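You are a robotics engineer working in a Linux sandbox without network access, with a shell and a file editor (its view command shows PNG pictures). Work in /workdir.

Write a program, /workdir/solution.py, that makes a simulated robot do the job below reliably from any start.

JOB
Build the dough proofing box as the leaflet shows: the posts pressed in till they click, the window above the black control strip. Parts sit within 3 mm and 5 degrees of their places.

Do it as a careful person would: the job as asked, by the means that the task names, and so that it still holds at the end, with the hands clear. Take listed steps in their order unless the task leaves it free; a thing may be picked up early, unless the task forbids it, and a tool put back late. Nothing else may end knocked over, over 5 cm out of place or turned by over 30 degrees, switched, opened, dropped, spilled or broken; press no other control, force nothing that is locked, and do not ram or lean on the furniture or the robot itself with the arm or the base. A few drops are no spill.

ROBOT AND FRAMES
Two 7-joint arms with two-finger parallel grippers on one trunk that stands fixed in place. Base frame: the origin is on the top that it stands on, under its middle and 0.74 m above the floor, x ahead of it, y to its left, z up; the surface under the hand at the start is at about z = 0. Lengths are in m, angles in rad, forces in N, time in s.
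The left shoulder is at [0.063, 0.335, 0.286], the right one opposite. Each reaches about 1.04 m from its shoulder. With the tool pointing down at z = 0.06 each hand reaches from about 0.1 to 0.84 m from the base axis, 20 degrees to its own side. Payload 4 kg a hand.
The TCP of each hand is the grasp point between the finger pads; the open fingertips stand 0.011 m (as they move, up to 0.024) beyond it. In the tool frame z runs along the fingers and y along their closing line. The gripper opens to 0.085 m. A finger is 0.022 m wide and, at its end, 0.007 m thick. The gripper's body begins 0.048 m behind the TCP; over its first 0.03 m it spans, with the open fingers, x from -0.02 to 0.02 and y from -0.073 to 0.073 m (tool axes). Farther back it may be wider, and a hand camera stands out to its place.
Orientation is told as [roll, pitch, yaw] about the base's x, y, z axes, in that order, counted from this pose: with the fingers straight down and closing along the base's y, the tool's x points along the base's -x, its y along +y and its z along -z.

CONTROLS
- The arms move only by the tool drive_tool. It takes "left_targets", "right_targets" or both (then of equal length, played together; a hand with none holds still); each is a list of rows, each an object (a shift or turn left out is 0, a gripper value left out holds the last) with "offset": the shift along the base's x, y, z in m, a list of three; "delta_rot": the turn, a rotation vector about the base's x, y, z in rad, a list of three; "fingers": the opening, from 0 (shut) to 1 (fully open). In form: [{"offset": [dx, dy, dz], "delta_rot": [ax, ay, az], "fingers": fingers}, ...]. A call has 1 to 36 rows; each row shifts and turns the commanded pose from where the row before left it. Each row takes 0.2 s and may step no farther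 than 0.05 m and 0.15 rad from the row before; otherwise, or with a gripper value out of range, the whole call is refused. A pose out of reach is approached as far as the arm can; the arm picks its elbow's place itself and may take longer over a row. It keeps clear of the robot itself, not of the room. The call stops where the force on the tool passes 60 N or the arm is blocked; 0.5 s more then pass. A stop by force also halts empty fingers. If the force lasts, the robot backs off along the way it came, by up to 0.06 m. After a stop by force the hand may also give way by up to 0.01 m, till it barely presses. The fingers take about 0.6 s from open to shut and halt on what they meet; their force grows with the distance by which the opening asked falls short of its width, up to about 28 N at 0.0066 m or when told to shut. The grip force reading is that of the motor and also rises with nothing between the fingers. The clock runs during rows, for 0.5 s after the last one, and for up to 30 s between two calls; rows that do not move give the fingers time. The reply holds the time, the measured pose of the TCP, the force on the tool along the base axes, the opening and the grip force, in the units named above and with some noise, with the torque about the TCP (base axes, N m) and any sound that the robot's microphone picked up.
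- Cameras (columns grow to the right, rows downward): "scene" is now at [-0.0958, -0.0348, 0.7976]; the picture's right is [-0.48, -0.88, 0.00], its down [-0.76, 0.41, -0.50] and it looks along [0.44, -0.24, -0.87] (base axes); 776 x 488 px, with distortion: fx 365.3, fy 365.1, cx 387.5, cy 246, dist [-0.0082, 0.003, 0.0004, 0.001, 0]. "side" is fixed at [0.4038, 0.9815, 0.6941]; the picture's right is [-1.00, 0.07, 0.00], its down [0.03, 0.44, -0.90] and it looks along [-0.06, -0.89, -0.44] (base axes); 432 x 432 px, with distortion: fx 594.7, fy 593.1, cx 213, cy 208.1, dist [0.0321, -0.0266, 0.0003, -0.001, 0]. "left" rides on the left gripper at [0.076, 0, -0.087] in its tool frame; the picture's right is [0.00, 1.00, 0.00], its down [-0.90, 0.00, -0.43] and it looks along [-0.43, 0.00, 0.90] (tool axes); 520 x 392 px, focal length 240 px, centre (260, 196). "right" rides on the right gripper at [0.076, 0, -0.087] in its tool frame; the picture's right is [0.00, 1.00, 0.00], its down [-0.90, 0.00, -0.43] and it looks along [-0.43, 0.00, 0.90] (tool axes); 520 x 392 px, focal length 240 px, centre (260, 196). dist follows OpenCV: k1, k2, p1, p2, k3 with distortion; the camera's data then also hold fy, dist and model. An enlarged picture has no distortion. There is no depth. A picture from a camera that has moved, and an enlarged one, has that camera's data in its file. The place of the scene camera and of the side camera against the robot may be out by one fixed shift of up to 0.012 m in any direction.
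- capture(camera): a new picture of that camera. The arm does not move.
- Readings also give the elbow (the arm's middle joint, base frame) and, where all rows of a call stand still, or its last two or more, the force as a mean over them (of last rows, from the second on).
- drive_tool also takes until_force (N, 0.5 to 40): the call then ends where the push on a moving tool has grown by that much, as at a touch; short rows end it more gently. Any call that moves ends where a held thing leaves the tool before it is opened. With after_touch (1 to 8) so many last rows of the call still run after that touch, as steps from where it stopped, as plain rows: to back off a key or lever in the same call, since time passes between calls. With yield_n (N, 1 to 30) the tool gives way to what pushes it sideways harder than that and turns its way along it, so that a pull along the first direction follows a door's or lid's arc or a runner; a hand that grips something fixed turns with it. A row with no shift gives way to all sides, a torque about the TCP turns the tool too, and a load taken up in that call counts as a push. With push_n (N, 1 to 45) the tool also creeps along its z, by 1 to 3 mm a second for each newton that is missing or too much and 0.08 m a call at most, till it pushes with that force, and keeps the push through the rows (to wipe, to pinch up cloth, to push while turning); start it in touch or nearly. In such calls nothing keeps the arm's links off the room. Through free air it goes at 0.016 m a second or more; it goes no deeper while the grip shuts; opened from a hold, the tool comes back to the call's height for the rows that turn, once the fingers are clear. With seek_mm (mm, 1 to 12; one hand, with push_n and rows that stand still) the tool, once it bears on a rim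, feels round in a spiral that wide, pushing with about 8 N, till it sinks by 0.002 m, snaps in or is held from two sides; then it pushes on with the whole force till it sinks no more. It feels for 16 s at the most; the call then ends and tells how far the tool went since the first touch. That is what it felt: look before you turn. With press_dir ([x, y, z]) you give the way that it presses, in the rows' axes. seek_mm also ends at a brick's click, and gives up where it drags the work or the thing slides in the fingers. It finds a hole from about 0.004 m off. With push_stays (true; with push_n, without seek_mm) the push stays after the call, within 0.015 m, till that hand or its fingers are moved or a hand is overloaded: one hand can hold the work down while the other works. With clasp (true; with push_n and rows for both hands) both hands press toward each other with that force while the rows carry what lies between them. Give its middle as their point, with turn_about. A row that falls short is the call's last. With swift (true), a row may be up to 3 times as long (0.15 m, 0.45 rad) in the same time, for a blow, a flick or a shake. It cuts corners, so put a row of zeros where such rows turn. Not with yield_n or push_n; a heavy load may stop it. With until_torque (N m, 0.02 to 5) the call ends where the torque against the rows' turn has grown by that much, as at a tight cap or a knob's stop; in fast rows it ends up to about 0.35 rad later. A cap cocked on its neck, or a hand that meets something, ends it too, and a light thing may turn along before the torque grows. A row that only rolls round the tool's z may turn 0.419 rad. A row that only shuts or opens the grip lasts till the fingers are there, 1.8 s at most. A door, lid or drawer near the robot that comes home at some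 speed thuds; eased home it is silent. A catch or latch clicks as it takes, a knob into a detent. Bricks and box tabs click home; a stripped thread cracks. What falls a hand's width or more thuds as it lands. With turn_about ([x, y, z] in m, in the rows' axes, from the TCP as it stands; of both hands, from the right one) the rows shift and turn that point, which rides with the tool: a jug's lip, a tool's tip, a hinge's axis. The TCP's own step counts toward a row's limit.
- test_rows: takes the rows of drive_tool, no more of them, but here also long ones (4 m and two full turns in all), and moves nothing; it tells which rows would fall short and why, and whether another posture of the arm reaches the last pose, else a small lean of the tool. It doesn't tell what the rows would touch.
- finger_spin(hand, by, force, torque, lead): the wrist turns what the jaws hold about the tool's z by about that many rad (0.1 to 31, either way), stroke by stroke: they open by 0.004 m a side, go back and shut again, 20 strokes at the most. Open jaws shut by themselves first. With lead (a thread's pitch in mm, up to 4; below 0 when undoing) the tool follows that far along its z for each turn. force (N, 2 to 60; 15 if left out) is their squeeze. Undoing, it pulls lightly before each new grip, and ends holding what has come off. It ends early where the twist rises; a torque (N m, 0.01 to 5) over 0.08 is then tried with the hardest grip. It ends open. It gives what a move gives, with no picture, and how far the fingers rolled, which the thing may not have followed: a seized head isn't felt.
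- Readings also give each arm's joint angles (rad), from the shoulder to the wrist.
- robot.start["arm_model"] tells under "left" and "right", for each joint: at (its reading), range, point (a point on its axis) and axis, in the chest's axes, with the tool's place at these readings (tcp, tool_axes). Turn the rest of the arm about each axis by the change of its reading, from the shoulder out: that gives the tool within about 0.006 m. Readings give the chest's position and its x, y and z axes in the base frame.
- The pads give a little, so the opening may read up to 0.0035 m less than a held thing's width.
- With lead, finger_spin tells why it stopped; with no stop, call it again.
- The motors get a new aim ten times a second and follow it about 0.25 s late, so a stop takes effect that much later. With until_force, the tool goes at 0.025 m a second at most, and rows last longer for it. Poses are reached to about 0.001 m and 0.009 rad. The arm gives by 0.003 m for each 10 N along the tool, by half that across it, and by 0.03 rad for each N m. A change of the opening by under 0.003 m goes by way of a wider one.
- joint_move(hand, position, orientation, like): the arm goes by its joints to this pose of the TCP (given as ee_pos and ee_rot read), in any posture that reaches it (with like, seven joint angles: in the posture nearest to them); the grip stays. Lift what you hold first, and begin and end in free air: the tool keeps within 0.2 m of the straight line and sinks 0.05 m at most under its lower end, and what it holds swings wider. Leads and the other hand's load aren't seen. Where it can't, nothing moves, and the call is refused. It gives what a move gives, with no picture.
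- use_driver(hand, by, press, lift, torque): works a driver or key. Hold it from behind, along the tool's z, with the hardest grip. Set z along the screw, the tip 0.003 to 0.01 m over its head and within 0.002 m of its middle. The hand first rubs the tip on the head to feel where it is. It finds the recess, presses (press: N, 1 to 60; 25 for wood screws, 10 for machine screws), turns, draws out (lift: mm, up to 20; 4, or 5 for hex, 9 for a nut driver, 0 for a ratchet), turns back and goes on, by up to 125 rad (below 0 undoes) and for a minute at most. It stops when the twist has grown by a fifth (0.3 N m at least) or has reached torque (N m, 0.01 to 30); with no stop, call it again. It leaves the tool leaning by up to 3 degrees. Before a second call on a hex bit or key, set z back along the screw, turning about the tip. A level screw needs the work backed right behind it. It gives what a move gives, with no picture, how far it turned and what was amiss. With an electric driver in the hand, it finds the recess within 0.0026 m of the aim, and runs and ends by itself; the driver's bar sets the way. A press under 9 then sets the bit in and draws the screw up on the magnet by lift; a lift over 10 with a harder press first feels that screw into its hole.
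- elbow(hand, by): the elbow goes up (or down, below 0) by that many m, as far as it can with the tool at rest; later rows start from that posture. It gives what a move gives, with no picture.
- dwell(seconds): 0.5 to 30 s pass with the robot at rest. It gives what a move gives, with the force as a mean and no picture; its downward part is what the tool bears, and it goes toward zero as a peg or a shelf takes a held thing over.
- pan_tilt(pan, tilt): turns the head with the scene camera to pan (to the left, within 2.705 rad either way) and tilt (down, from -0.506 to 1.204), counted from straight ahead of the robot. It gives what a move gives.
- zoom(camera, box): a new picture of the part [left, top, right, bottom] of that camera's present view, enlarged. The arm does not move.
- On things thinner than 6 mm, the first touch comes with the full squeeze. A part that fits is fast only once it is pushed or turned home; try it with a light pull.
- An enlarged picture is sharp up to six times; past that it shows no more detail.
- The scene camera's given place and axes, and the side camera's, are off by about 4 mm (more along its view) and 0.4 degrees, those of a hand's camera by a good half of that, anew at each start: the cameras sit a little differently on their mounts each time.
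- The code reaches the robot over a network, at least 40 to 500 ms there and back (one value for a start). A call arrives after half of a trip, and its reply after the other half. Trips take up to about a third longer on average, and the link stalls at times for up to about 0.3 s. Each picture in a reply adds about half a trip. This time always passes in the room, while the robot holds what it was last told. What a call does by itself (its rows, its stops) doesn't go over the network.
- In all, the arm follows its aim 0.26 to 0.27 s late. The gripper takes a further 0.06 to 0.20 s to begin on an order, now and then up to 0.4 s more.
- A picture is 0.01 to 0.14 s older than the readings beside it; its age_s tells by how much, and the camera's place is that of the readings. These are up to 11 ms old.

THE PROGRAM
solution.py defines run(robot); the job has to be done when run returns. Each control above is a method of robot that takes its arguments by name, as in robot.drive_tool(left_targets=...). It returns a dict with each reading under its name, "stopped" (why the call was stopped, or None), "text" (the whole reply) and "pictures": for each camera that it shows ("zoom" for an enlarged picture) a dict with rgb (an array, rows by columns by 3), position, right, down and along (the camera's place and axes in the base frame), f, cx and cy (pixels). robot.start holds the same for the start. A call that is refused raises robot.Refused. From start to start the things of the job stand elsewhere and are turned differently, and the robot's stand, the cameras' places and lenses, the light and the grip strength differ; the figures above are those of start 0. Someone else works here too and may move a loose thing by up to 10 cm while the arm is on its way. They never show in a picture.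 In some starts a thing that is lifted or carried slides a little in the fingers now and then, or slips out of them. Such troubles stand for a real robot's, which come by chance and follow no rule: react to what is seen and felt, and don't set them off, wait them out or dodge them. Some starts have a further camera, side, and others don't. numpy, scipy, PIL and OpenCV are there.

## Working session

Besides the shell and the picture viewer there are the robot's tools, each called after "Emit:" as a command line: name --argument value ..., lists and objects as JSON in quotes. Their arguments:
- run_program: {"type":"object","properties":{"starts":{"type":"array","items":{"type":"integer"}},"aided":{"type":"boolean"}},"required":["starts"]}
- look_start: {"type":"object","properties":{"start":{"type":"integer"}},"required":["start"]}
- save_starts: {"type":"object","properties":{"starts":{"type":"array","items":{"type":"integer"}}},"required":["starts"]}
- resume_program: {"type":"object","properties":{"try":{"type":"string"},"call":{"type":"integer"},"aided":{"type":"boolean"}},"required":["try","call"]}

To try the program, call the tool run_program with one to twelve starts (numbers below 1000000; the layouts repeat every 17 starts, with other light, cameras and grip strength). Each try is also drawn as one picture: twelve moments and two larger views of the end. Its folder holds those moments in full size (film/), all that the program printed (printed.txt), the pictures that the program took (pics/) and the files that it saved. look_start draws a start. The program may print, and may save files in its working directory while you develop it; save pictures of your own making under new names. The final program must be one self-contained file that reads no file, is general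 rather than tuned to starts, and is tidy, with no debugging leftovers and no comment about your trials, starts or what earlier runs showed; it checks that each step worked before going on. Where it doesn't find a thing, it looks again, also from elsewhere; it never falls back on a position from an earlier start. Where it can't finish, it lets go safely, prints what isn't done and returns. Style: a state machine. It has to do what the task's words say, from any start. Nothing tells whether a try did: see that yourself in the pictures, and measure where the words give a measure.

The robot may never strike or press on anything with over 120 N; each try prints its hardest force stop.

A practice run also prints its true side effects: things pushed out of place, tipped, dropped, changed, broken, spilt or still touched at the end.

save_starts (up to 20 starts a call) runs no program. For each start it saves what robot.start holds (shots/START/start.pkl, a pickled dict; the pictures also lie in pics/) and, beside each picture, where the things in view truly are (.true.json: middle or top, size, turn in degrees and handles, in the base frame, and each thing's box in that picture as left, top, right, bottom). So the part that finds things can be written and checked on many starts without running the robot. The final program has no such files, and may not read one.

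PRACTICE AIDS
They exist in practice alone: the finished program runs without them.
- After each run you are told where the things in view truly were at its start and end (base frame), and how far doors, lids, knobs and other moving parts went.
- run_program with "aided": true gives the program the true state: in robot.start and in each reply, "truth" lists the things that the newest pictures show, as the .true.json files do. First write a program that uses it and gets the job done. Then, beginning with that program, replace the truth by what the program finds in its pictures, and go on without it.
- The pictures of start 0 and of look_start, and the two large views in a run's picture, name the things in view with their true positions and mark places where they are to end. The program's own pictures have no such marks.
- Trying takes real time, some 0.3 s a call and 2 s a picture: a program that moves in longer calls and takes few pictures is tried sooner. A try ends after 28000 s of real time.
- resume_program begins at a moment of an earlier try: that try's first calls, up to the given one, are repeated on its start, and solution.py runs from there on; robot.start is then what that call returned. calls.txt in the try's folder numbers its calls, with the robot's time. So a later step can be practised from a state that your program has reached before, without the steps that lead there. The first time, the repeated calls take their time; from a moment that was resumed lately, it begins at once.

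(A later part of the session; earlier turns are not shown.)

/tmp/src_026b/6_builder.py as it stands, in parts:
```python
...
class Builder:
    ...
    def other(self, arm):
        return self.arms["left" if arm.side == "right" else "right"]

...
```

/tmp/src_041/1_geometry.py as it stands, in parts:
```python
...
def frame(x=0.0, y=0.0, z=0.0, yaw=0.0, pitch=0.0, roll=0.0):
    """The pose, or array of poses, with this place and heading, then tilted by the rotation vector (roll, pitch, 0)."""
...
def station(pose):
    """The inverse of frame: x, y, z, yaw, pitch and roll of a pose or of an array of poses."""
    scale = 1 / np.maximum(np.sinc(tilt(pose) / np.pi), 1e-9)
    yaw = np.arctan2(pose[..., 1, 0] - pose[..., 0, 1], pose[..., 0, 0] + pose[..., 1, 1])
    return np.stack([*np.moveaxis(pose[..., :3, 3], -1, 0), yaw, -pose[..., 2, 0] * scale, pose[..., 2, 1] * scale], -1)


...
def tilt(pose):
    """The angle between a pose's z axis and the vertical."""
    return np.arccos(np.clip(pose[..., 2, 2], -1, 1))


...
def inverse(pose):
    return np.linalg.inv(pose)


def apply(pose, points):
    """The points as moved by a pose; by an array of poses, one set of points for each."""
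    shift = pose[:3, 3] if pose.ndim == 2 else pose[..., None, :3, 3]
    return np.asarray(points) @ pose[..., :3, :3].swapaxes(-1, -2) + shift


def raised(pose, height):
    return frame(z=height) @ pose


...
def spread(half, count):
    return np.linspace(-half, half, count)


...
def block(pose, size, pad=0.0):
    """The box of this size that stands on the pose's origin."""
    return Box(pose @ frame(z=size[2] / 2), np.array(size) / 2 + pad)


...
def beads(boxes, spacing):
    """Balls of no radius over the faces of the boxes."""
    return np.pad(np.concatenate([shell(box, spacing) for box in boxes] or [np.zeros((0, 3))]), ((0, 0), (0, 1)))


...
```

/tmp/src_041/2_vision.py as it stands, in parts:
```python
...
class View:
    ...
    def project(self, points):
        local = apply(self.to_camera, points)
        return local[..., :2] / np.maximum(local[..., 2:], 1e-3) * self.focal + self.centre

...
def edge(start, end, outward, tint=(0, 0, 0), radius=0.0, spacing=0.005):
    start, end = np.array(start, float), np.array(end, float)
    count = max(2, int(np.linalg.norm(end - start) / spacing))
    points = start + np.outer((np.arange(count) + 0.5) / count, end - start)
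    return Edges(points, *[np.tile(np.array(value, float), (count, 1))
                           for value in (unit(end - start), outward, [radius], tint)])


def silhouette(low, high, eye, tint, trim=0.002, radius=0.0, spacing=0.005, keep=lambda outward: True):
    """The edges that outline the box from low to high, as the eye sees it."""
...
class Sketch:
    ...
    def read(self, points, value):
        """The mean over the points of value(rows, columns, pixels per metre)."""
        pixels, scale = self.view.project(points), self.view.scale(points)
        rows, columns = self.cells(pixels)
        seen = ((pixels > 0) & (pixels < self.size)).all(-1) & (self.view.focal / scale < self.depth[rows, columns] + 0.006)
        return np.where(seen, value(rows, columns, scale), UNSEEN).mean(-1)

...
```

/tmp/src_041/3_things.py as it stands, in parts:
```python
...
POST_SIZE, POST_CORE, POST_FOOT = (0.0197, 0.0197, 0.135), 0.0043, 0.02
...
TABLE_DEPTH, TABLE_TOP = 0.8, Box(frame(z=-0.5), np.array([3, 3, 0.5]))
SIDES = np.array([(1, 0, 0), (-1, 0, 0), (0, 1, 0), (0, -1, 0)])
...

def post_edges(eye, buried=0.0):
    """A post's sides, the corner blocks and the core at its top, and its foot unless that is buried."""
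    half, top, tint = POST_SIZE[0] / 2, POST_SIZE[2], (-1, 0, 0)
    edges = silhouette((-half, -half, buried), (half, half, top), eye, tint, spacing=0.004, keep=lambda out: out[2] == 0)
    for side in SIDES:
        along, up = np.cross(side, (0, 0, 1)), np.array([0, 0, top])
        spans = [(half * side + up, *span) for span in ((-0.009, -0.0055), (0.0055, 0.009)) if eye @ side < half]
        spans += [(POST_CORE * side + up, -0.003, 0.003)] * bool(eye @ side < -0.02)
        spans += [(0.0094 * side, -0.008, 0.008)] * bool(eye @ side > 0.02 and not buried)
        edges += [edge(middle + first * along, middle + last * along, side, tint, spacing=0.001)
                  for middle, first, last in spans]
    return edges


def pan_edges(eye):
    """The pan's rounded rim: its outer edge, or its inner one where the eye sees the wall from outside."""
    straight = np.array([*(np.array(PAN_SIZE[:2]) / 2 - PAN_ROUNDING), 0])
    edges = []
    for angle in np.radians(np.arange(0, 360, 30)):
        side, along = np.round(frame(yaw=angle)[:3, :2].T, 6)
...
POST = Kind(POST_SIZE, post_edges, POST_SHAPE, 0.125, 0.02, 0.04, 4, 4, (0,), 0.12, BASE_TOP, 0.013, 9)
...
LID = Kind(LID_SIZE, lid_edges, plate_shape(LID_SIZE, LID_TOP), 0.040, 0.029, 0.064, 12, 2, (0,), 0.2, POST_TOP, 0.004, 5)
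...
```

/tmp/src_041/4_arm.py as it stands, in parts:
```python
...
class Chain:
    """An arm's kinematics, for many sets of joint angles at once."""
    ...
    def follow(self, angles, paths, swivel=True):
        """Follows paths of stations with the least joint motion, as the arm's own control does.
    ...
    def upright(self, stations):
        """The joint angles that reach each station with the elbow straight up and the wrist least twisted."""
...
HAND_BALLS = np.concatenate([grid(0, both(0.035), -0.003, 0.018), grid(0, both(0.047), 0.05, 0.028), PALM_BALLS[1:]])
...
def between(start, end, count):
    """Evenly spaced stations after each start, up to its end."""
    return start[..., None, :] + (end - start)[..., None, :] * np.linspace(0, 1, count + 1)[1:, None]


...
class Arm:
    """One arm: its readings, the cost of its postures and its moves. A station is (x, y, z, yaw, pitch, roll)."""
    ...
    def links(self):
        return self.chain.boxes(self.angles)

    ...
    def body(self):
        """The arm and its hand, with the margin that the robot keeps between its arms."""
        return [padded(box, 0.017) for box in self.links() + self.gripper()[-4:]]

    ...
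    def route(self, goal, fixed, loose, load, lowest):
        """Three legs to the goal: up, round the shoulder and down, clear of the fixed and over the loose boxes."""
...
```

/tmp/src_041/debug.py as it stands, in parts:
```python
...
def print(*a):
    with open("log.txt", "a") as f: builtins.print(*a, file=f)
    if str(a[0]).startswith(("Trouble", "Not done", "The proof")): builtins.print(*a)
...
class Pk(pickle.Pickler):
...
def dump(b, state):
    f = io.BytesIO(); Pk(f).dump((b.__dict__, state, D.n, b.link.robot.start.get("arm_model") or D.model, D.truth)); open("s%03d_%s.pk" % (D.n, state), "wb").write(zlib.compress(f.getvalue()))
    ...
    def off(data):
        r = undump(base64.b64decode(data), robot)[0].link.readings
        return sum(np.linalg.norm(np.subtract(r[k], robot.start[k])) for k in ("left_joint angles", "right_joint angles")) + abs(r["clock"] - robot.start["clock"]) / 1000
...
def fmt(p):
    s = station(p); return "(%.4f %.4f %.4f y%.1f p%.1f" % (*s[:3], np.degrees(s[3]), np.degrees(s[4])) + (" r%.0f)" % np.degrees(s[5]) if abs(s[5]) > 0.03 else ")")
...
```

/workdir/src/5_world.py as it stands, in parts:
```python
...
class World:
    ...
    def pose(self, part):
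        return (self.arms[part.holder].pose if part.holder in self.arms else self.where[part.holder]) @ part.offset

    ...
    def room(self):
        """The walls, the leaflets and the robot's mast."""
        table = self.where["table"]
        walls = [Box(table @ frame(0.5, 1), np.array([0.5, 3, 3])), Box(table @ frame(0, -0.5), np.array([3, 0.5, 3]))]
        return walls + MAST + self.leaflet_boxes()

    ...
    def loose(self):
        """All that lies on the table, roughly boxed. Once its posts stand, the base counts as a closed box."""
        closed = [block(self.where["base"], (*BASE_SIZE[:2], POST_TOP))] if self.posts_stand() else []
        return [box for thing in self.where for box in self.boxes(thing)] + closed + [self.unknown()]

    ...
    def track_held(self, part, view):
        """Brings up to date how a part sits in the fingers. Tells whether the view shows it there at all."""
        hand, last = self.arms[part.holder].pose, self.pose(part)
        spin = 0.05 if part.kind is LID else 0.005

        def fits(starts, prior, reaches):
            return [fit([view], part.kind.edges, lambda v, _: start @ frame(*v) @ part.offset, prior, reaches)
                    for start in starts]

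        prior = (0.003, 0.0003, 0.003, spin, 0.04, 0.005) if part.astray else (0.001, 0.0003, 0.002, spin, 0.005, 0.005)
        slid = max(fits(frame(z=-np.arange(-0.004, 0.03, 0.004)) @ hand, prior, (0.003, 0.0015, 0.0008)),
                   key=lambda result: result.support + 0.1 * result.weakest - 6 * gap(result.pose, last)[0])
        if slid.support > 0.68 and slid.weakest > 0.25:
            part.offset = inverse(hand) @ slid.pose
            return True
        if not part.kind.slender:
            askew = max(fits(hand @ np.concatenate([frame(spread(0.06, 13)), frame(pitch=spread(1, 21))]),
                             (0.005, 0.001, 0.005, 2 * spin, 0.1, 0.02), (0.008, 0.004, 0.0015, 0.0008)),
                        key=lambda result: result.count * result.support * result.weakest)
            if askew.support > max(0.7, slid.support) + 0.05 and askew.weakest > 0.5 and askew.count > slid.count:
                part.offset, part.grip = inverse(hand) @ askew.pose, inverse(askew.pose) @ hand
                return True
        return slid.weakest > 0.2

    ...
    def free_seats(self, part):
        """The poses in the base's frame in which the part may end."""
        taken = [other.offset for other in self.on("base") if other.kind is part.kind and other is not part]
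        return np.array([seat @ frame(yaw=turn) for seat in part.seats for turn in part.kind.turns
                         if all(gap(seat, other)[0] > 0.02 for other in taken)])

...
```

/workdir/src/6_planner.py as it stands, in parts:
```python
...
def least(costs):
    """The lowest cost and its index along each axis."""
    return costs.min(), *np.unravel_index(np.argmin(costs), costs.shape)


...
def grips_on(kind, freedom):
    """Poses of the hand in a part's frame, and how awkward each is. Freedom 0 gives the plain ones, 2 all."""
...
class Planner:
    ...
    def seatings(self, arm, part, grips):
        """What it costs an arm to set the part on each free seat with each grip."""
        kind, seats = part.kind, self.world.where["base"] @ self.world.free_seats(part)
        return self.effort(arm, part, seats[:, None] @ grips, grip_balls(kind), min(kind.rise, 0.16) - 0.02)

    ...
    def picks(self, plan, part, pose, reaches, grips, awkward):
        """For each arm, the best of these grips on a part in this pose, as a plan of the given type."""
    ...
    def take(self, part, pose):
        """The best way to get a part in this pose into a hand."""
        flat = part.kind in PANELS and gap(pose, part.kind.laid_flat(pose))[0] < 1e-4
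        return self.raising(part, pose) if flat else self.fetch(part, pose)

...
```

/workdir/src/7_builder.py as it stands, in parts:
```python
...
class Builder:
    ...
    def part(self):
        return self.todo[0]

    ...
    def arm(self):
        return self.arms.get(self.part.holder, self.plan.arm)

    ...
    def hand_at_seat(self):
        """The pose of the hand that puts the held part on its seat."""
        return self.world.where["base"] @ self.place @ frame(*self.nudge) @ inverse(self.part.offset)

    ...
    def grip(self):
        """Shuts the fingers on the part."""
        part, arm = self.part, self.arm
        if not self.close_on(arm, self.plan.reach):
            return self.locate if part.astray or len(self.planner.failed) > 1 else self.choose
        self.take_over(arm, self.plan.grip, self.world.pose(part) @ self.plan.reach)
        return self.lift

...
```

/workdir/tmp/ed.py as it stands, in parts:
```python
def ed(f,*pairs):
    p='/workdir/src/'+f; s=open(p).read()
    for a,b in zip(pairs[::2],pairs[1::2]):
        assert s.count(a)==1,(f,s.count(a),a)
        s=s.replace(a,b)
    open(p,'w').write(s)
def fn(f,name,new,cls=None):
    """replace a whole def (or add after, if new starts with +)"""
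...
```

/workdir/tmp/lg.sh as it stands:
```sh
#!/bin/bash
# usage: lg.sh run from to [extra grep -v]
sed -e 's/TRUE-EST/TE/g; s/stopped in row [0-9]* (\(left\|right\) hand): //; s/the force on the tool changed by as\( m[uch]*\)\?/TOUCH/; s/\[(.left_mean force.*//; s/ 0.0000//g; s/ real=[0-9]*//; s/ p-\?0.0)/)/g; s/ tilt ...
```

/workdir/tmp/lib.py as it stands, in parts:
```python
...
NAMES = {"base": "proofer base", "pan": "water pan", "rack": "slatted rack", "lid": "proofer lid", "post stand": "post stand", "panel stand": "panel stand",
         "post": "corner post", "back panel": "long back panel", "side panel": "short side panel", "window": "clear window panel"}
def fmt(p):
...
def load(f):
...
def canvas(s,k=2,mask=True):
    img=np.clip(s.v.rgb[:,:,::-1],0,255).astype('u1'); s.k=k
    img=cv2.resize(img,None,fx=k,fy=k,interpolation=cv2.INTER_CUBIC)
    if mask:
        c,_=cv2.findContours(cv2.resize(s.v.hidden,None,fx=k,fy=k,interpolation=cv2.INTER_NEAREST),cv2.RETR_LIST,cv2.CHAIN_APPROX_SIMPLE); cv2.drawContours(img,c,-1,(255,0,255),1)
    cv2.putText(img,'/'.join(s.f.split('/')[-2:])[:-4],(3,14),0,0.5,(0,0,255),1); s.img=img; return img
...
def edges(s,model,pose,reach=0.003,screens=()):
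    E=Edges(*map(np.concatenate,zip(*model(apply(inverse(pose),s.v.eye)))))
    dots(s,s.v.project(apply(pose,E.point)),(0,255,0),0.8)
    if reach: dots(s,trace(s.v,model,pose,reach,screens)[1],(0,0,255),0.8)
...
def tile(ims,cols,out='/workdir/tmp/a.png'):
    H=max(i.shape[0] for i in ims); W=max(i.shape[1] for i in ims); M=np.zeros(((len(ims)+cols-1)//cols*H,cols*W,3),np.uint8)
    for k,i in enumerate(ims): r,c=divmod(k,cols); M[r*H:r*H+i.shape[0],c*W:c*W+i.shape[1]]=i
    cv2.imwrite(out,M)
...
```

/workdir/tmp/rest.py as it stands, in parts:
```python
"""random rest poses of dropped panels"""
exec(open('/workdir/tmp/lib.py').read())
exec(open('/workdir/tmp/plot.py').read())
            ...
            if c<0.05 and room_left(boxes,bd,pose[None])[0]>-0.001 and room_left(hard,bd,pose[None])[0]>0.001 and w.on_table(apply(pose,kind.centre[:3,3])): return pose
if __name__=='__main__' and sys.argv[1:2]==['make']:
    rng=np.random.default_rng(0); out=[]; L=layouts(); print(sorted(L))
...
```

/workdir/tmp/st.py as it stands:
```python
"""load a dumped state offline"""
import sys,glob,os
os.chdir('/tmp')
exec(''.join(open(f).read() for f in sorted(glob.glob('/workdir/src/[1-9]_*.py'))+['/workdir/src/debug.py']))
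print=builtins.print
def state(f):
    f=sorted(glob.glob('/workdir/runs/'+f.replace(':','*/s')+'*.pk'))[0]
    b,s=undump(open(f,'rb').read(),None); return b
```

```bash
cd /workdir; cat > tmp/hp.py <<'E'
exec(open('/workdir/tmp/lib.py').read())
import re
from multiprocessing import Pool
def edges2(eye,buried=0.0):
    half, top, tint = POST_SIZE[0] / 2, POST_SIZE[2], (-1, 0, 0)
    E=post_edges(eye,buried); up=np.array([0,0,top])
    for side in SIDES[SIDES@eye>0.02]:
        along=np.cross(side,(0,0,1))
        E+=[edge(half*side+up+a*along,half*side+up+b*along,side,spacing=0.001) for a,b in ((-0.009,-0.0055),(0.0055,0.009))]
        E+=[edge(POST_CORE*side+up-0.003*along,POST_CORE*side+up+0.003*along,side,spacing=0.001)]
        if MODE>1:
            f=half*side+[0,0,POST_FOOT]; E+=[edge(f-0.002*along,f+0.002*along,(0,0,1),(1,1,1),spacing=0.0007)]
    return E
def run(f):
    global MODE
    s=load(f); p=s.part
    if not s.d.get('close') or p.holder not in s.b.arms: return
    hand=s.b.arms[p.holder].pose; off=p.offset.copy(); out=[]
    T=[t for t in s.T if t['name']=='corner post']
    c=apply(hand@off,(0,0,0.0675)); t=min(T,key=lambda t:np.linalg.norm(c-t['centre'])) if T else None
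    if t and np.linalg.norm(c-t['centre'])>0.04: t=None
    for MODE in (0,1,2):
      for astray in (False,True):
        object.__setattr__(POST,'edges',edges2 if MODE else post_edges); p.offset=off.copy(); p.astray=astray
        ok=s.w.track_held(p,s.v); ch=not np.allclose(p.offset,off)
        e=(np.array(t['centre'])-apply(hand@p.offset,(0,0,0.0675)))@hand[:3,:3]*1e3 if t else np.full(3,np.nan)
        out.append((ch,*p.offset[:3,3]*1e3,np.degrees(tilt(p.offset)),*e))
    return f,np.array(out,float),t and t['tilt']
if __name__=='__main__':
    fs=sorted(glob.glob('/workdir/runs/0[34]*/v*post?_align*.pkl')+glob.glob('/workdir/runs/02[89]*/v*post?_align*.pkl'))
    R=[r for r in Pool(2).map(run,fs) if r]; pickle.dump(R,open('/workdir/tmp/hp.pk','wb')); print(len(R))
E
time python3 tmp/hp.py; cat > tmp/x.py <<'E'
import pickle,numpy as np
np.set_printoptions(precision=1,suppress=True,linewidth=200)
R=pickle.load(open('/workdir/tmp/hp.pk','rb')); A=np.array([r[1] for r in R])
for k in range(6):
    e=A[:,k,5:]; m=~np.isnan(e[:,0]); print(k//2,k%2,'fit',A[:,k,0].mean().round(2),'n',m.sum(),'med',np.median(e[m],0),'p90',np.percentile(np.abs(e[m]),90,axis=0),'z>3',(np.abs(e[m,2])>3).sum(),'x>1.5',(np.abs(e[m,0])>1.5).sum(),'footx p90',np.percentile(np.abs(A[:,k,1]),90).round(1))
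for r in R:
    a=r[1]
    if np.ptp(a[:,3])>3 or np.ptp(a[:,1])>3 or not a[:,0].all(): print(r[0][14:46],r[2],' | '.join('%s%.0f %.0f p%.0f e%.0f'%('' if x[0] else 'X',x[1],x[3],x[4],np.linalg.norm(x[5:])) for x in a))
E
python3 tmp/x.py | cut -c1-220 | head -70
```

```text
218
0 0 fit 0.95 n 164 med [-0.1  0.2 -0.1] p90 [1.2 1.  1.3] z>3 7 x>1.5 10 footx p90 19.2
0 1 fit 0.98 n 164 med [-0.1  0.2  0.1] p90 [1.4 1.  6.8] z>3 23 x>1.5 13 footx p90 19.7
1 0 fit 0.95 n 164 med [-0.2  0.2 -0.1] p90 [1.1 1.  1.1] z>3 5 x>1.5 5 footx p90 19.2
1 1 fit 0.97 n 164 med [-0.2  0.2 -0.1] p90 [1.2 1.  1. ] z>3 3 x>1.5 5 footx p90 19.4
2 0 fit 0.96 n 164 med [-0.1  0.2 -0.1] p90 [1.1 1.  1. ] z>3 5 x>1.5 5 footx p90 19.1
2 1 fit 0.97 n 164 med [-0.2  0.2  0. ] p90 [1.2 1.  1.1] z>3 3 x>1.5 8 footx p90 19.4
028_start46/v473_post3_align_rig 0 18 -126 p9 e1 | 17 -132 p7 e6 | 18 -126 p8 e1 | 19 -126 p8 e1 | 18 -126 p8 e1 | 18 -126 p8 e1
028_start49/v291_post3_align_lef 0 1 -127 p0 e2 | -1 -132 p1 e4 | 1 -127 p0 e2 | 1 -127 p0 e2 | 1 -127 p0 e2 | 1 -127 p0 e2
029_start35/v179_post2_align_lef 1 0 -124 p0 e2 | -2 -133 p2 e8 | 0 -124 p0 e2 | 0 -125 p0 e1 | 1 -124 p0 e2 | 0 -125 p0 e1
029_start35/v204_post3_align_lef 4 X5 -128 p5 e1 | 1 -124 p2 e4 | X5 -128 p5 e1 | -0 -128 p1 e1 | X5 -128 p5 e1 | X5 -128 p5 e1
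029_start46/v179_post3_align_rig 0 19 -125 p9 e2 | 18 -131 p7 e7 | 19 -125 p9 e2 | 19 -125 p8 e1 | 19 -125 p9 e2 | 19 -125 p8 e1
029_start46/v206_post4_align_rig 1 34 -124 p15 e15 | 34 -123 p15 e15 | 40 -137 p16 e1 | 40 -137 p16 e1 | 40 -137 p16 e1 | 40 -137 p16 e1
029_start57/v132_post2_align_lef 0 1 -124 p0 e1 | -2 -131 p2 e7 | 1 -124 p0 e1 | 1 -124 p0 e1 | 1 -124 p0 e1 | 1 -124 p0 e1
029_start57/v182_post4_align_lef 1 -1 -124 p0 e2 | -4 -135 p1 e9 | -1 -124 p0 e2 | -1 -124 p0 e2 | -1 -124 p0 e2 | -1 -126 p0 e0
029_start58/v138_post2_align_lef 0 1 -125 p0 e1 | -2 -133 p2 e8 | 1 -125 p0 e1 | 1 -125 p0 e1 | 1 -125 p0 e1 | 1 -125 p0 e1
029_start58/v192_post4_align_lef 0 -1 -124 p0 e1 | -3 -132 p1 e7 | -1 -124 p0 e1 | -1 -125 p1 e1 | -1 -124 p0 e1 | -1 -125 p1 e1
029_start59/v132_post2_align_rig 0 -4 -138 p1 e12 | -4 -136 p1 e10 | -0 -126 p0 e1 | -1 -127 p0 e1 | -1 -126 p0 e1 | -1 -127 p1 e2
029_start60/v180_post4_align_rig 0 -2 -124 p0 e2 | -5 -133 p2 e8 | -2 -125 p0 e1 | -2 -125 p0 e1 | -2 -125 p0 e1 | -2 -125 p0 e0
029_start61/v161_post3_align_rig 0 0 -124 p1 e1 | -2 -134 p2 e9 | 0 -125 p0 e1 | 0 -125 p1 e1 | 0 -125 p1 e1 | 0 -125 p1 e2
030_start62/v242_post4_align_lef 0 X-19 -125 p9 e0 | -20 -127 p8 e3 | X-19 -125 p9 e0 | X-19 -125 p9 e0 | X-19 -125 p9 e0 | -20 -126 p8 e2
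030_start63/v151_post1_align_rig 2 -42 -45 p61 e5 | -39 -42 p63 e2 | -36 -44 p61 e2 | -38 -41 p63 e2 | -36 -43 p61 e2 | -38 -41 p63 e2
030_start64/v165_post1_align_lef 2 1 -120 p0 e4 | -1 -125 p1 e1 | 1 -120 p0 e4 | -1 -125 p1 e1 | 1 -120 p0 e4 | -1 -125 p1 e1
030_start64/v236_post4_align_lef 0 -2 -125 p0 e1 | -5 -133 p2 e8 | -2 -125 p0 e1 | -2 -125 p0 e1 | -2 -125 p0 e1 | -2 -125 p0 e1
030_start67/v197_post3_align_rig 0 1 -125 p0 e1 | -2 -134 p1 e9 | 1 -125 p0 e1 | 1 -125 p0 e1 | 1 -125 p0 e1 | 1 -125 p0 e1
030_start67/v224_post4_align_lef 0 0 -124 p0 e1 | -1 -129 p1 e4 | 0 -124 p0 e1 | 0 -125 p0 e1 | 0 -124 p0 e1 | 0 -125 p0 e1
032_start68/v180_post4_align_rig 0 57 -110 p26 e4 | 57 -114 p25 e2 | 57 -111 p26 e4 | 57 -114 p25 e2 | 57 -111 p26 e4 | 57 -115 p25 e1
032_start80/v182_post4_align_rig 0 37 -121 p17 e0 | 36 -125 p16 e4 | 37 -121 p17 e0 | 37 -121 p17 e1 | 37 -121 p17 e0 | 37 -121 p17 e1
032_start82/v112_post1_align_lef 1 -3 -126 p0 e1 | -5 -134 p2 e9 | -3 -126 p0 e1 | -3 -126 p0 e1 | -3 -126 p0 e1 | -3 -126 p0 e1
041_start91/v183_post2_align_lef 0 -1 -124 p0 e0 | -3 -132 p2 e7 | -1 -124 p0 e0 | -1 -124 p0 e0 | -1 -125 p0 e1 | -0 -124 p0 e0
041_start91/v290_post4_align_rig 0 0 -125 p0 e1 | -3 -134 p1 e10 | 0 -125 p0 e1 | 0 -125 p0 e2 | 0 -125 p0 e1 | -0 -126 p0 e3
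041_start91/v303_post4_align_rig 1 -3 -137 p1 e15 | -3 -136 p2 e14 | -1 -130 p1 e8 | -1 -131 p1 e9 | -3 -137 p1 e15 | -3 -136 p2 e14
041_start91/v316_post4_align_rig 2 -3 -129 p2 e14 | -4 -132 p3 e17 | X-3 -136 p2 e21 | -4 -132 p3 e17 | X-3 -136 p2 e21 | X-3 -136 p2 e21
041_start91/v329_post4_align_rig 2 X-4 -132 p3 e20 | X-4 -132 p3 e20 | X-4 -132 p3 e20 | X-4 -132 p3 e20 | X-4 -132 p3 e20 | X-4 -132 p3 e20
041_start95/v192_post1_align_lef 1 X109 -85 p61 e3 | 113 -80 p62 e2 | 112 -82 p61 e2 | 113 -81 p62 e2 | 112 -83 p61 e1 | 112 -83 p61 e1
042_start1008/v227_post4_align_l None -0 -130 p0 enan | X-1 -125 p0 enan | -0 -130 p0 enan | 0 -130 p0 enan | 0 -130 p0 enan | 0 -130 p0 enan
042_start1009/v175_post2_align_l None X-1 -125 p0 enan | -0 -122 p1 enan | X-1 -125 p0 enan | X-1 -125 p0 enan | -2 -126 p0 enan | -2 -126 p0 enan
042_start1011/v127_post2_align_r None -3 -137 p1 enan | -3 -136 p1 enan | -3 -137 p1 enan | -3 -136 p1 enan | 0 -126 p0 enan | -0 -127 p1 enan
042_start1011/v140_post2_align_r None -4 -132 p1 enan | -6 -136 p2 enan | -4 -132 p1 enan | -6 -136 p2 enan | -4 -132 p1 enan | -6 -136 p2 enan
042_start1011/v153_post2_align_r None X-4 -132 p1 enan | -7 -128 p2 enan | X-4 -132 p1 enan | -7 -127 p2 enan | -7 -129 p2 enan | -7 -127 p2 enan
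042_start1011/v166_post2_align_r None X-4 -132 p1 enan | X-4 -132 p1 enan | X-4 -132 p1 enan | X-4 -132 p1 enan | X-4 -132 p1 enan | X-4 -132 p1 enan
042_start1011/v179_post2_align_r None X-4 -132 p1 enan | X-4 -132 p1 enan | X-4 -132 p1 enan | X-4 -132 p1 enan | X-4 -132 p1 enan | X-4 -132 p1 enan
042_start1011/v192_post2_align_r None X-4 -132 p1 enan | X-4 -132 p1 enan | X-4 -132 p1 enan | X-4 -132 p1 enan | X-4 -132 p1 enan | X-4 -132 p1 enan
042_start1011/v271_post3_align_l None 0 -126 p0 enan | -2 -134 p2 enan | 0 -127 p0 enan | 0 -126 p0 enan | 0 -126 p0 enan | 0 -126 p0 enan
042_start1011/v297_post4_align_l None -0 -125 p1 enan | -1 -129 p2 enan | -0 -125 p1 enan | -0 -125 p1 enan | -0 -125 p1 enan | -0 -125 p1 enan
042_start1012/v223_post4_align_l None X-65 -86 p46 enan | -62 -84 p44 enan | X-65 -86 p46 enan | X-65 -86 p46 enan | X-65 -86 p46 enan | X-65 -86 p46 enan
042_start1015/v158_post3_align_r None 18 -131 p9 enan | 20 -124 p10 enan | 18 -131 p9 enan | 20 -124 p10 enan | 18 -131 p9 enan | 20 -124 p10 enan
042_start1016/v131_post2_align_r None -1 -126 p0 enan | -4 -135 p2 enan | -1 -126 p0 enan | -1 -127 p0 enan | -1 -126 p0 enan | -1 -127 p1 enan
042_start1016/v184_post4_align_l None -2 -125 p0 enan | -5 -134 p2 enan | -2 -125 p0 enan | -5 -133 p2 enan | -2 -125 p0 enan | -3 -126 p0 enan
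real	5m18.154s
user	10m12.887s
sys	0m0.329s
```

```bash
cd /workdir; cat > tmp/x.py <<'E'
src=open('/workdir/tmp/hp.py').read(); exec(src[:src.index('def run(f)')])
MODE=2; object.__setattr__(POST,'edges',edges2); ims=[]
for f in '041_start91:303 041_start91:316 042_start1011:140 042_start1016:184 042_start1008:227 042_start1009:175 042_start1015:158 029_start35:204 030_start62:242 042_start1012:223'.split():
    s=load(f); p=s.part; p.astray=True; s.w.track_held(p,s.v); canvas(s,1.8,False); edges(s,edges2,s.w.pose(p),0.001)
    c=s.v.project(apply(s.w.pose(p),(0,0,0.12)))*1.8; x=int(np.clip(c[0]-170,0,590)); im=s.img[:,x:x+340].copy(); cv2.putText(im,f[3:],(3,34),0,0.6,(0,255,255),1); ims.append(im)
tile(ims,5)
E
python3 tmp/x.py
```

```text
(no output)
```

View /workdir/tmp/a.png

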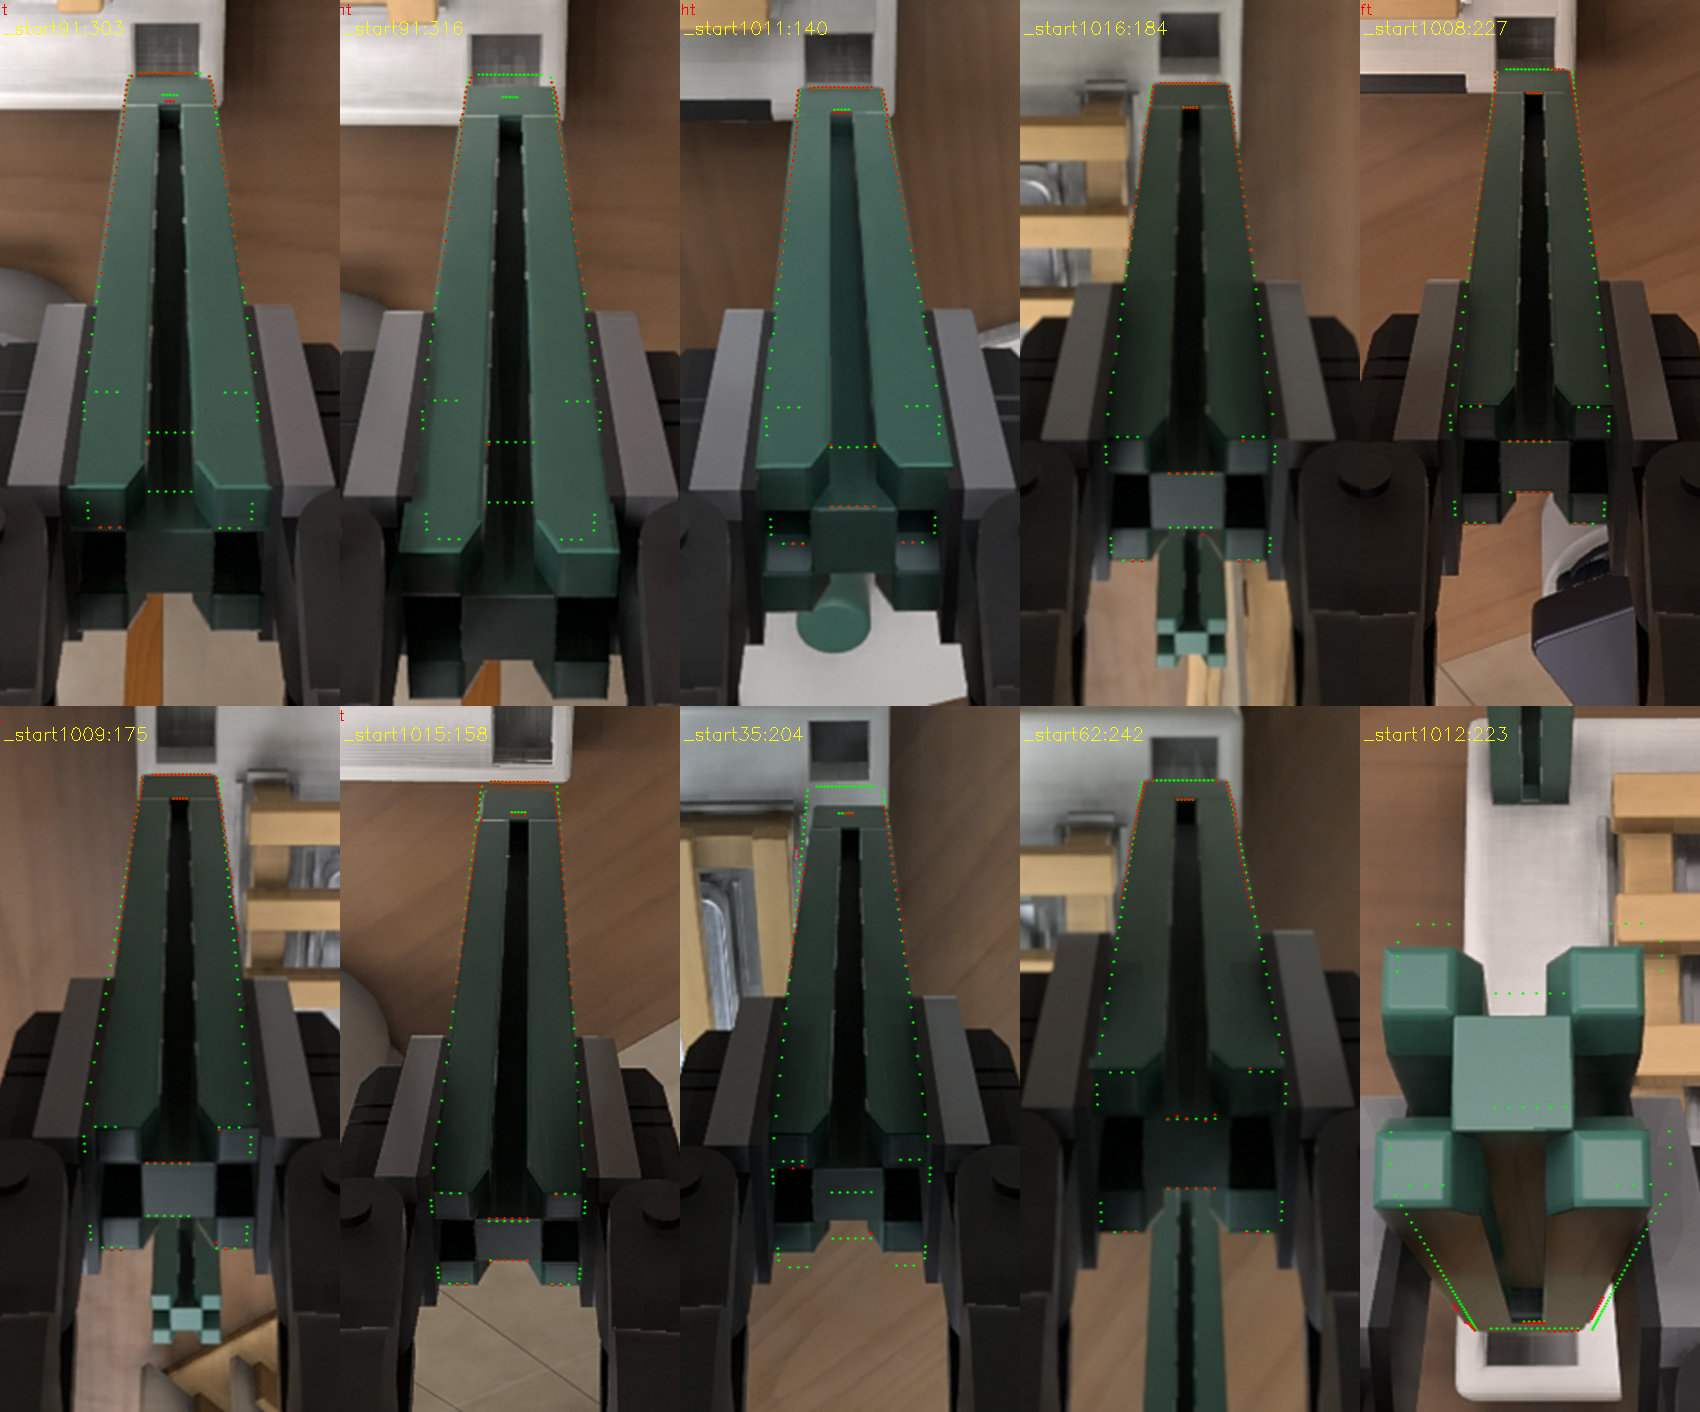

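```bash
cd /workdir; cat > tmp/x.py <<'E'
exec(open('tmp/ed.py').read())
fn('3_things.py','post_edges','''
def post_edges(eye, buried=0.0):
    """A post's sides, and the corner blocks and the core at its top. Of one in a hand also the near face's two ends."""
    half, top, tint = POST_SIZE[0] / 2, POST_SIZE[2], (-1, 0, 0)
    edges = silhouette((-half, -half, buried), (half, half, top), eye, tint, spacing=0.004, keep=lambda out: out[2] == 0)
    for side in SIDES:
        along, up, spans = np.cross(side, (0, 0, 1)), np.array([0, 0, top]), []
        blocks = [(half * side + up, *span) for span in ((-0.009, -0.0055), (0.0055, 0.009))]
        core = [(POST_CORE * side + up, -0.003, 0.003)]
        if eye @ side < half:
            spans = [(*span, tint) for span in blocks + core * bool(eye @ side < -0.02)]
        elif eye @ side > 0.02 and not buried:
            spans = [(*span, (0, 0, 0)) for span in blocks + core] + [(0.0094 * side, -0.008, 0.008, tint)]
            groove_end = half * side + [0, 0, POST_FOOT]
            edges.append(edge(groove_end - 0.002 * along, groove_end + 0.002 * along, (0, 0, 1), (1, 1, 1), spacing=0.0007))
        edges += [edge(middle + first * along, middle + last * along, side, change, spacing=0.001)
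                  for middle, first, last, change in spans]
    return edges
''')
ed('5_world.py','''        slid = max(fits(frame(z=-np.arange(-0.004, 0.03, 0.004)) @ hand, prior''','''        rises = np.arange(0.02 if part.astray else 0.004, -0.03, -0.004)
        slid = max(fits(frame(z=rises) @ hand, prior''',
'''        if not part.kind.slender:
            askew = max(fits(hand @ np.concatenate([frame(spread(0.06, 13)), frame(pitch=spread(1, 21))]),
                             (0.005, 0.001, 0.005, 2 * spin, 0.1, 0.02), (0.008, 0.004, 0.0015, 0.0008)),
                        key=lambda result: result.count * result.support * result.weakest)
            if askew.support > max(0.7, slid.support) + 0.05 and askew.weakest > 0.5 and askew.count > slid.count:
                part.offset, part.grip = inverse(hand) @ askew.pose, inverse(askew.pose) @ hand
                return True
''','''        shifts = frame(z=spread(0.012, 5)) if part.kind is POST else frame(spread(0.06, 13))
        askew = max(fits(hand @ np.concatenate([shifts, frame(pitch=spread(0.5 if part.kind is POST else 1, 21))]),
                         (0.005, 0.001, 0.005, 2 * spin, 0.1, 0.02), (0.008, 0.004, 0.0015, 0.0008)),
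                    key=lambda result: result.count * result.support * result.weakest)
        if askew.support > max(0.7, slid.support) + 0.05 and askew.weakest > 0.5 and askew.count > slid.count:
            part.offset, part.grip = inverse(hand) @ askew.pose, inverse(askew.pose) @ hand
            return True
''')
E
python3 tmp/x.py; cat > tmp/hp2.py <<'E'
exec(open('/workdir/tmp/lib.py').read())
from multiprocessing import Pool
def run(f):
    s=load(f); p=s.part; hand=s.b.arms[p.holder].pose; off=p.offset.copy(); out=[]
    T=[t for t in s.T if t['name']=='corner post']
    c=apply(hand@off,(0,0,0.0675)); t=min(T,key=lambda t:np.linalg.norm(c-t['centre'])) if T else None
    if t and np.linalg.norm(c-t['centre'])>0.04: t=None
    for astray in (False,True):
        p.offset=off.copy(); p.astray=astray; p.grip=None
        ok=s.w.track_held(p,s.v); ch=not np.allclose(p.offset,off)
        e=(np.array(t['centre'])-apply(hand@p.offset,(0,0,0.0675)))@hand[:3,:3]*1e3 if t else np.full(3,np.nan)
        out.append((ch+(p.grip is not None),*p.offset[:3,3]*1e3,np.degrees(tilt(p.offset)),*e))
    return f,np.array(out,float),t and t['tilt']
if __name__=='__main__':
    R0=pickle.load(open('/workdir/tmp/hp.pk','rb'))
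    fs=[r[0] for r in R0 if np.ptp(r[1][:,3])>3 or np.ptp(r[1][:,1])>3 or not r[1][:,0].all() or np.nanmax(np.abs(np.nan_to_num(r[1][4:,5:])))>3]
    for r in Pool(2).map(run,fs):
        a=r[1]
        if (a[:,0]!=1).any() or np.nanmax(np.abs(np.nan_to_num(a[:,5:])))>2.5 or '042' in r[0]: print(r[0][14:46],r[2],' | '.join('%s%.0f %.0f p%.0f e%.0f'%('X W'[int(x[0])],x[1],x[3],x[4],np.linalg.norm(x[5:])) for x in a))
E
time python3 tmp/hp2.py
```

```text
029_start35/v204_post3_align_lef 4 W-0 -128 p1 e1 | W-0 -128 p1 e1
030_start62/v242_post4_align_lef 0 W-20 -127 p8 e3 |  -20 -126 p8 e2
030_start64/v165_post1_align_lef 2  1 -120 p0 e4 |  -1 -125 p1 e1
032_start68/v180_post4_align_rig 0  57 -111 p26 e4 |  57 -115 p25 e1
041_start91/v303_post4_align_rig 1  -3 -137 p1 e15 |  -3 -136 p2 e14
041_start91/v316_post4_align_rig 2 W-2 -123 p1 e8 |  1 -116 p1 e1
041_start91/v329_post4_align_rig 2 W-5 -120 p3 e8 |  -3 -112 p1 e1
042_start1008/v227_post4_align_l None  0 -130 p0 enan |  0 -130 p0 enan
042_start1009/v175_post2_align_l None  -2 -126 p0 enan |  -2 -126 p0 enan
042_start1011/v127_post2_align_r None  0 -126 p0 enan |  -0 -127 p1 enan
042_start1011/v140_post2_align_r None  -4 -132 p1 enan |  -3 -127 p1 enan
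042_start1011/v153_post2_align_r None  -7 -129 p2 enan |  -7 -127 p2 enan
042_start1011/v166_post2_align_r None W-24 -119 p13 enan | W-24 -119 p13 enan
042_start1011/v179_post2_align_r None W-34 -116 p19 enan | W-34 -116 p19 enan
042_start1011/v192_post2_align_r None X-4 -132 p1 enan | X-4 -132 p1 enan
042_start1011/v271_post3_align_l None  0 -126 p0 enan |  0 -126 p0 enan
042_start1011/v297_post4_align_l None  -0 -125 p1 enan |  -0 -125 p1 enan
042_start1012/v223_post4_align_l None X-65 -86 p46 enan | X-65 -86 p46 enan
042_start1015/v158_post3_align_r None  18 -131 p9 enan |  20 -124 p10 enan
042_start1016/v131_post2_align_r None  -1 -126 p0 enan |  -1 -127 p1 enan
042_start1016/v184_post4_align_l None  -2 -125 p0 enan |  -3 -126 p0 enan
real	0m35.727s
user	1m8.063s
sys	0m1.145s
```

```bash
cd /workdir; cat > tmp/x.py <<'E'
exec(open('/workdir/tmp/st.py').read())
b=state('042_start1008:372_carry'); w=b.world; part=b.part; arm=b.arm
cost,index,_=least(b.planner.seatings(arm,part,part.grip[None])); b.place=w.free_seats(part)[index]
goal=raised(b.hand_at_seat(), max(part.kind.entry+0.034,0.1)-b.place[2,3])
load = beads([block(part.offset, part.kind.size)], 0.03) + [0, 0, 0, 0.01]
fixed = w.room() + arm.links()[:1] + arm.other.body()
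old=Arm.clearance
def cl(self,paths,joints,boxes,balls=HAND_BALLS):
    r=np.array([old(self,paths,joints,[bx],balls) for bx in boxes])
    if len(paths)<20: print(len(boxes),np.round(r.min(0),3)[:7],r.argmin(0)[:7],paths[:7,4,2])
    return r.min(0)
Arm.clearance=cl
of=Chain.follow
def fo(self,*a,**k):
    r=of(self,*a,**k); print('miss',np.round(r[2][:7],3)); return r
Chain.follow=fo
try: arm.route(station(goal),fixed,w.loose()+[TABLE_TOP],load,0.065-(load[:,:3]@goal[2,:3]).min())
except Trouble as t: print(t)
Arm.clearance=old; Chain.follow=of
b=state('042_start1008:359_choose'); 
for pl in b.planner.picks(Fetch,b.part,b.world.pose(b.part),*(lambda g,a:(g,g,a))(*grips_on(LID,0))): print(pl.arm.side,pl.cost)
for pl in b.planner.picks(Fetch,b.part,b.world.pose(b.part),*(lambda g,a:(g,g,a))(*grips_on(LID,1))): print(pl.arm.side,pl.cost)
E
python3 tmp/x.py; grep -h "plan Fetch" -A1 runs/04[12]*/log.txt runs/03[0-9]*/log.txt | grep -B1 "APPROACH lid" | grep plan | awk '{print $3}' | sort | uniq -c
```

```text
miss [0.    0.    0.    0.015 0.135 0.168 0.133]
15 [ 0.013  0.013  0.013  0.013  0.013  0.013 -0.004] [12 12 12 12 12 12 12] [0.1105 0.1343 0.158  0.196  0.2346 0.2746 0.3246]
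31 [-0.047 -0.037 -0.024  0.001  0.022  0.022 -0.004] [28 28 28 28 12 12 12] [0.1282 0.1482 0.1682 0.2002 0.2346 0.2746 0.3246]
miss [0.001 0.001 0.    0.    0.233 0.003 0.001]
the left arm has no clear way
left 2.5573241868177488
right 4.226540832833104
left 0.9755797960558807
right 1.7549641275018442
     10 left
     18 right
```

```bash
cd /workdir; cat > tmp/x.py <<'E'
exec(open('/workdir/tmp/st.py').read())
b=state('042_start1008:372_carry'); arm=b.arm; s=station(arm.pose)
print(arm.chain.range[3])
for z in (0.2,0.235,0.25,0.27):
    top=s.copy(); top[2]=z
    for n in (4,12):
        a,j,m=arm.chain.follow(arm.angles,between(s,top,n)[None]); print(z,n,np.round(m,4),np.round(a[0,-1],2))
    print('  upright',np.round(arm.chain.upright(top[None]),2))
E
python3 tmp/x.py; grep -h "plan Fetch" runs/042*/log.txt runs/041*/log.txt | awk '{print $5}' | sort -n | awk '{a[NR]=$1} END{for(i=1;i<=10;i++) printf "%s ", a[int(NR*i/10)]; print NR}'; grep -B3 -h "no clear way" runs/04[12]*/log.txt | grep "t=" | awk '{print $4,$5,$6}' | sort | uniq -c
```

```text
[0.0349 2.5307]
0.2 4 [0.0524] [ 1.16  1.29  0.27  0.03 -0.28  1.94 -0.93]
0.2 12 [0.0524] [ 1.16  1.29  0.28  0.03 -0.28  1.94 -0.94]
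  upright [[ 1.17  1.26  0.    0.03  0.    1.88 -0.92]]
0.235 4 [0.1355] [ 1.13  1.35  0.28  0.03 -0.32  2.04 -1.  ]
0.235 12 [0.1352] [ 1.13  1.35  0.3   0.03 -0.35  2.04 -1.01]
  upright [[ 1.17  1.42  0.    0.03  0.    2.04 -0.92]]
0.25 4 [0.1495] [ 1.12  1.35  0.28  0.03 -0.33  2.04 -1.01]
0.25 12 [0.15] [ 1.12  1.35  0.32  0.03 -0.37  2.04 -1.03]
  upright [[ 1.17  1.39  0.    0.03  0.    2.04 -0.92]]
0.27 4 [0.1557] [ 1.12  1.34  0.29  0.03 -0.34  2.04 -1.03]
0.27 12 [0.1687] [ 1.11  1.35  0.34  0.03 -0.41  2.04 -1.06]
  upright [[ 1.17  1.04  0.    0.25  0.    1.89 -0.92]]
0.11 0.19 0.28 0.69 0.86 1.05 1.65 2.42 3.57 24.04 241
      2 APPROACH pan 
      1 CARRY lid 
      2 CHOOSE pan 
      2 INSPECT lid 
      1 LIFT lid 
      1 LOCATE pan 
      1 LOST pan 
      2 RECOVER lid 
```

```bash
cd /workdir; bash tmp/lg.sh 042_start1008 357 370 | cut -c1-170; cat > tmp/x.py <<'E'
exec(open('/workdir/tmp/st.py').read())
b=state('042_start1008:359_choose'); arm=b.arms['left']; print(fmt(b.world.pose(b.part)))
pl=b.planner.take(b.part,b.world.pose(b.part)); top=station(raised(b.world.pose(b.part)@pl.reach,0.21)); print(top,arm.chain.upright(top[None]))
b=state('042_start1008:372_carry'); print(b.arm.shoulder,arm.shoulder)
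E
python3 tmp/x.py
```

```text
 #357 l (0.2965 0.0139 0.1723 y-117.8 p-0.3) F [0.3, 0.2, 0.6] T [0.0, -0.02, 0.01] op 0.0 TOUCH 
 tamp True -0.1
 #359 measure base 0.94/216 w0.88 [ 0.2 -0.2 0.2 -0.6] 
 #359 find base 0.025 0.88 (0.3572 -0.0164 y-117.7)
 #359 measure base 0.93/220 w0.86 [ 0.6 1.1 0.2 -0.6] 
 placed window fit 0.93/220 [ 0.6 1.1 0.2 -0.6]
 plan Fetch left cost 2.56 reach(0.0000 0.0400 y150.0) grip(0.0000 0.0400 y150.0) 
#359 t=785 APPROACH lid
 #362 measure lid 0.37/56 w0.01 [ -0.6 0. 0. -24.7] 
 #362 find lid 0.025 0.97 (0.3343 -0.3165 y-164.5)
 #362 measure lid 1.00/150 w1.00 [-0.2 1.1 0.1 5. ] 
 #364 measure lid 1.00/106 w1.00 [-0.2 -0.2 0.7 -0.6] 
 #364 find lid 0.025 0.82 (0.3348 -0.3175 y-164.2)
 #364 measure lid 1.00/106 w1.00 [-0.2 -0.2 0.7 -0.6] 
 #366 l (0.3342 -0.3179 0.0410 y-14.2) F [0.7, -0.5, -0.3] T [0.02, 0.0, 0.03] op 0.064 
 #370 l (0.3352 -0.3173 0.0405 y-14.1 p0.1) F [-0.1, 1.0, 1.0] T [-0.27, 0.14, 0.01] op 0.0297 
#370 t=807 LIFT lid
(0.3268 -0.2915 0.0000 y-162.8 p-0.0)
[ 0.3268 -0.2915  0.25   -0.2236 -0.      0.    ] [[ 1.1635  1.0765  0.      0.257   0.0001  1.8077 -0.9395]]
[0.0598 0.3301] [0.0598 0.3301]
```

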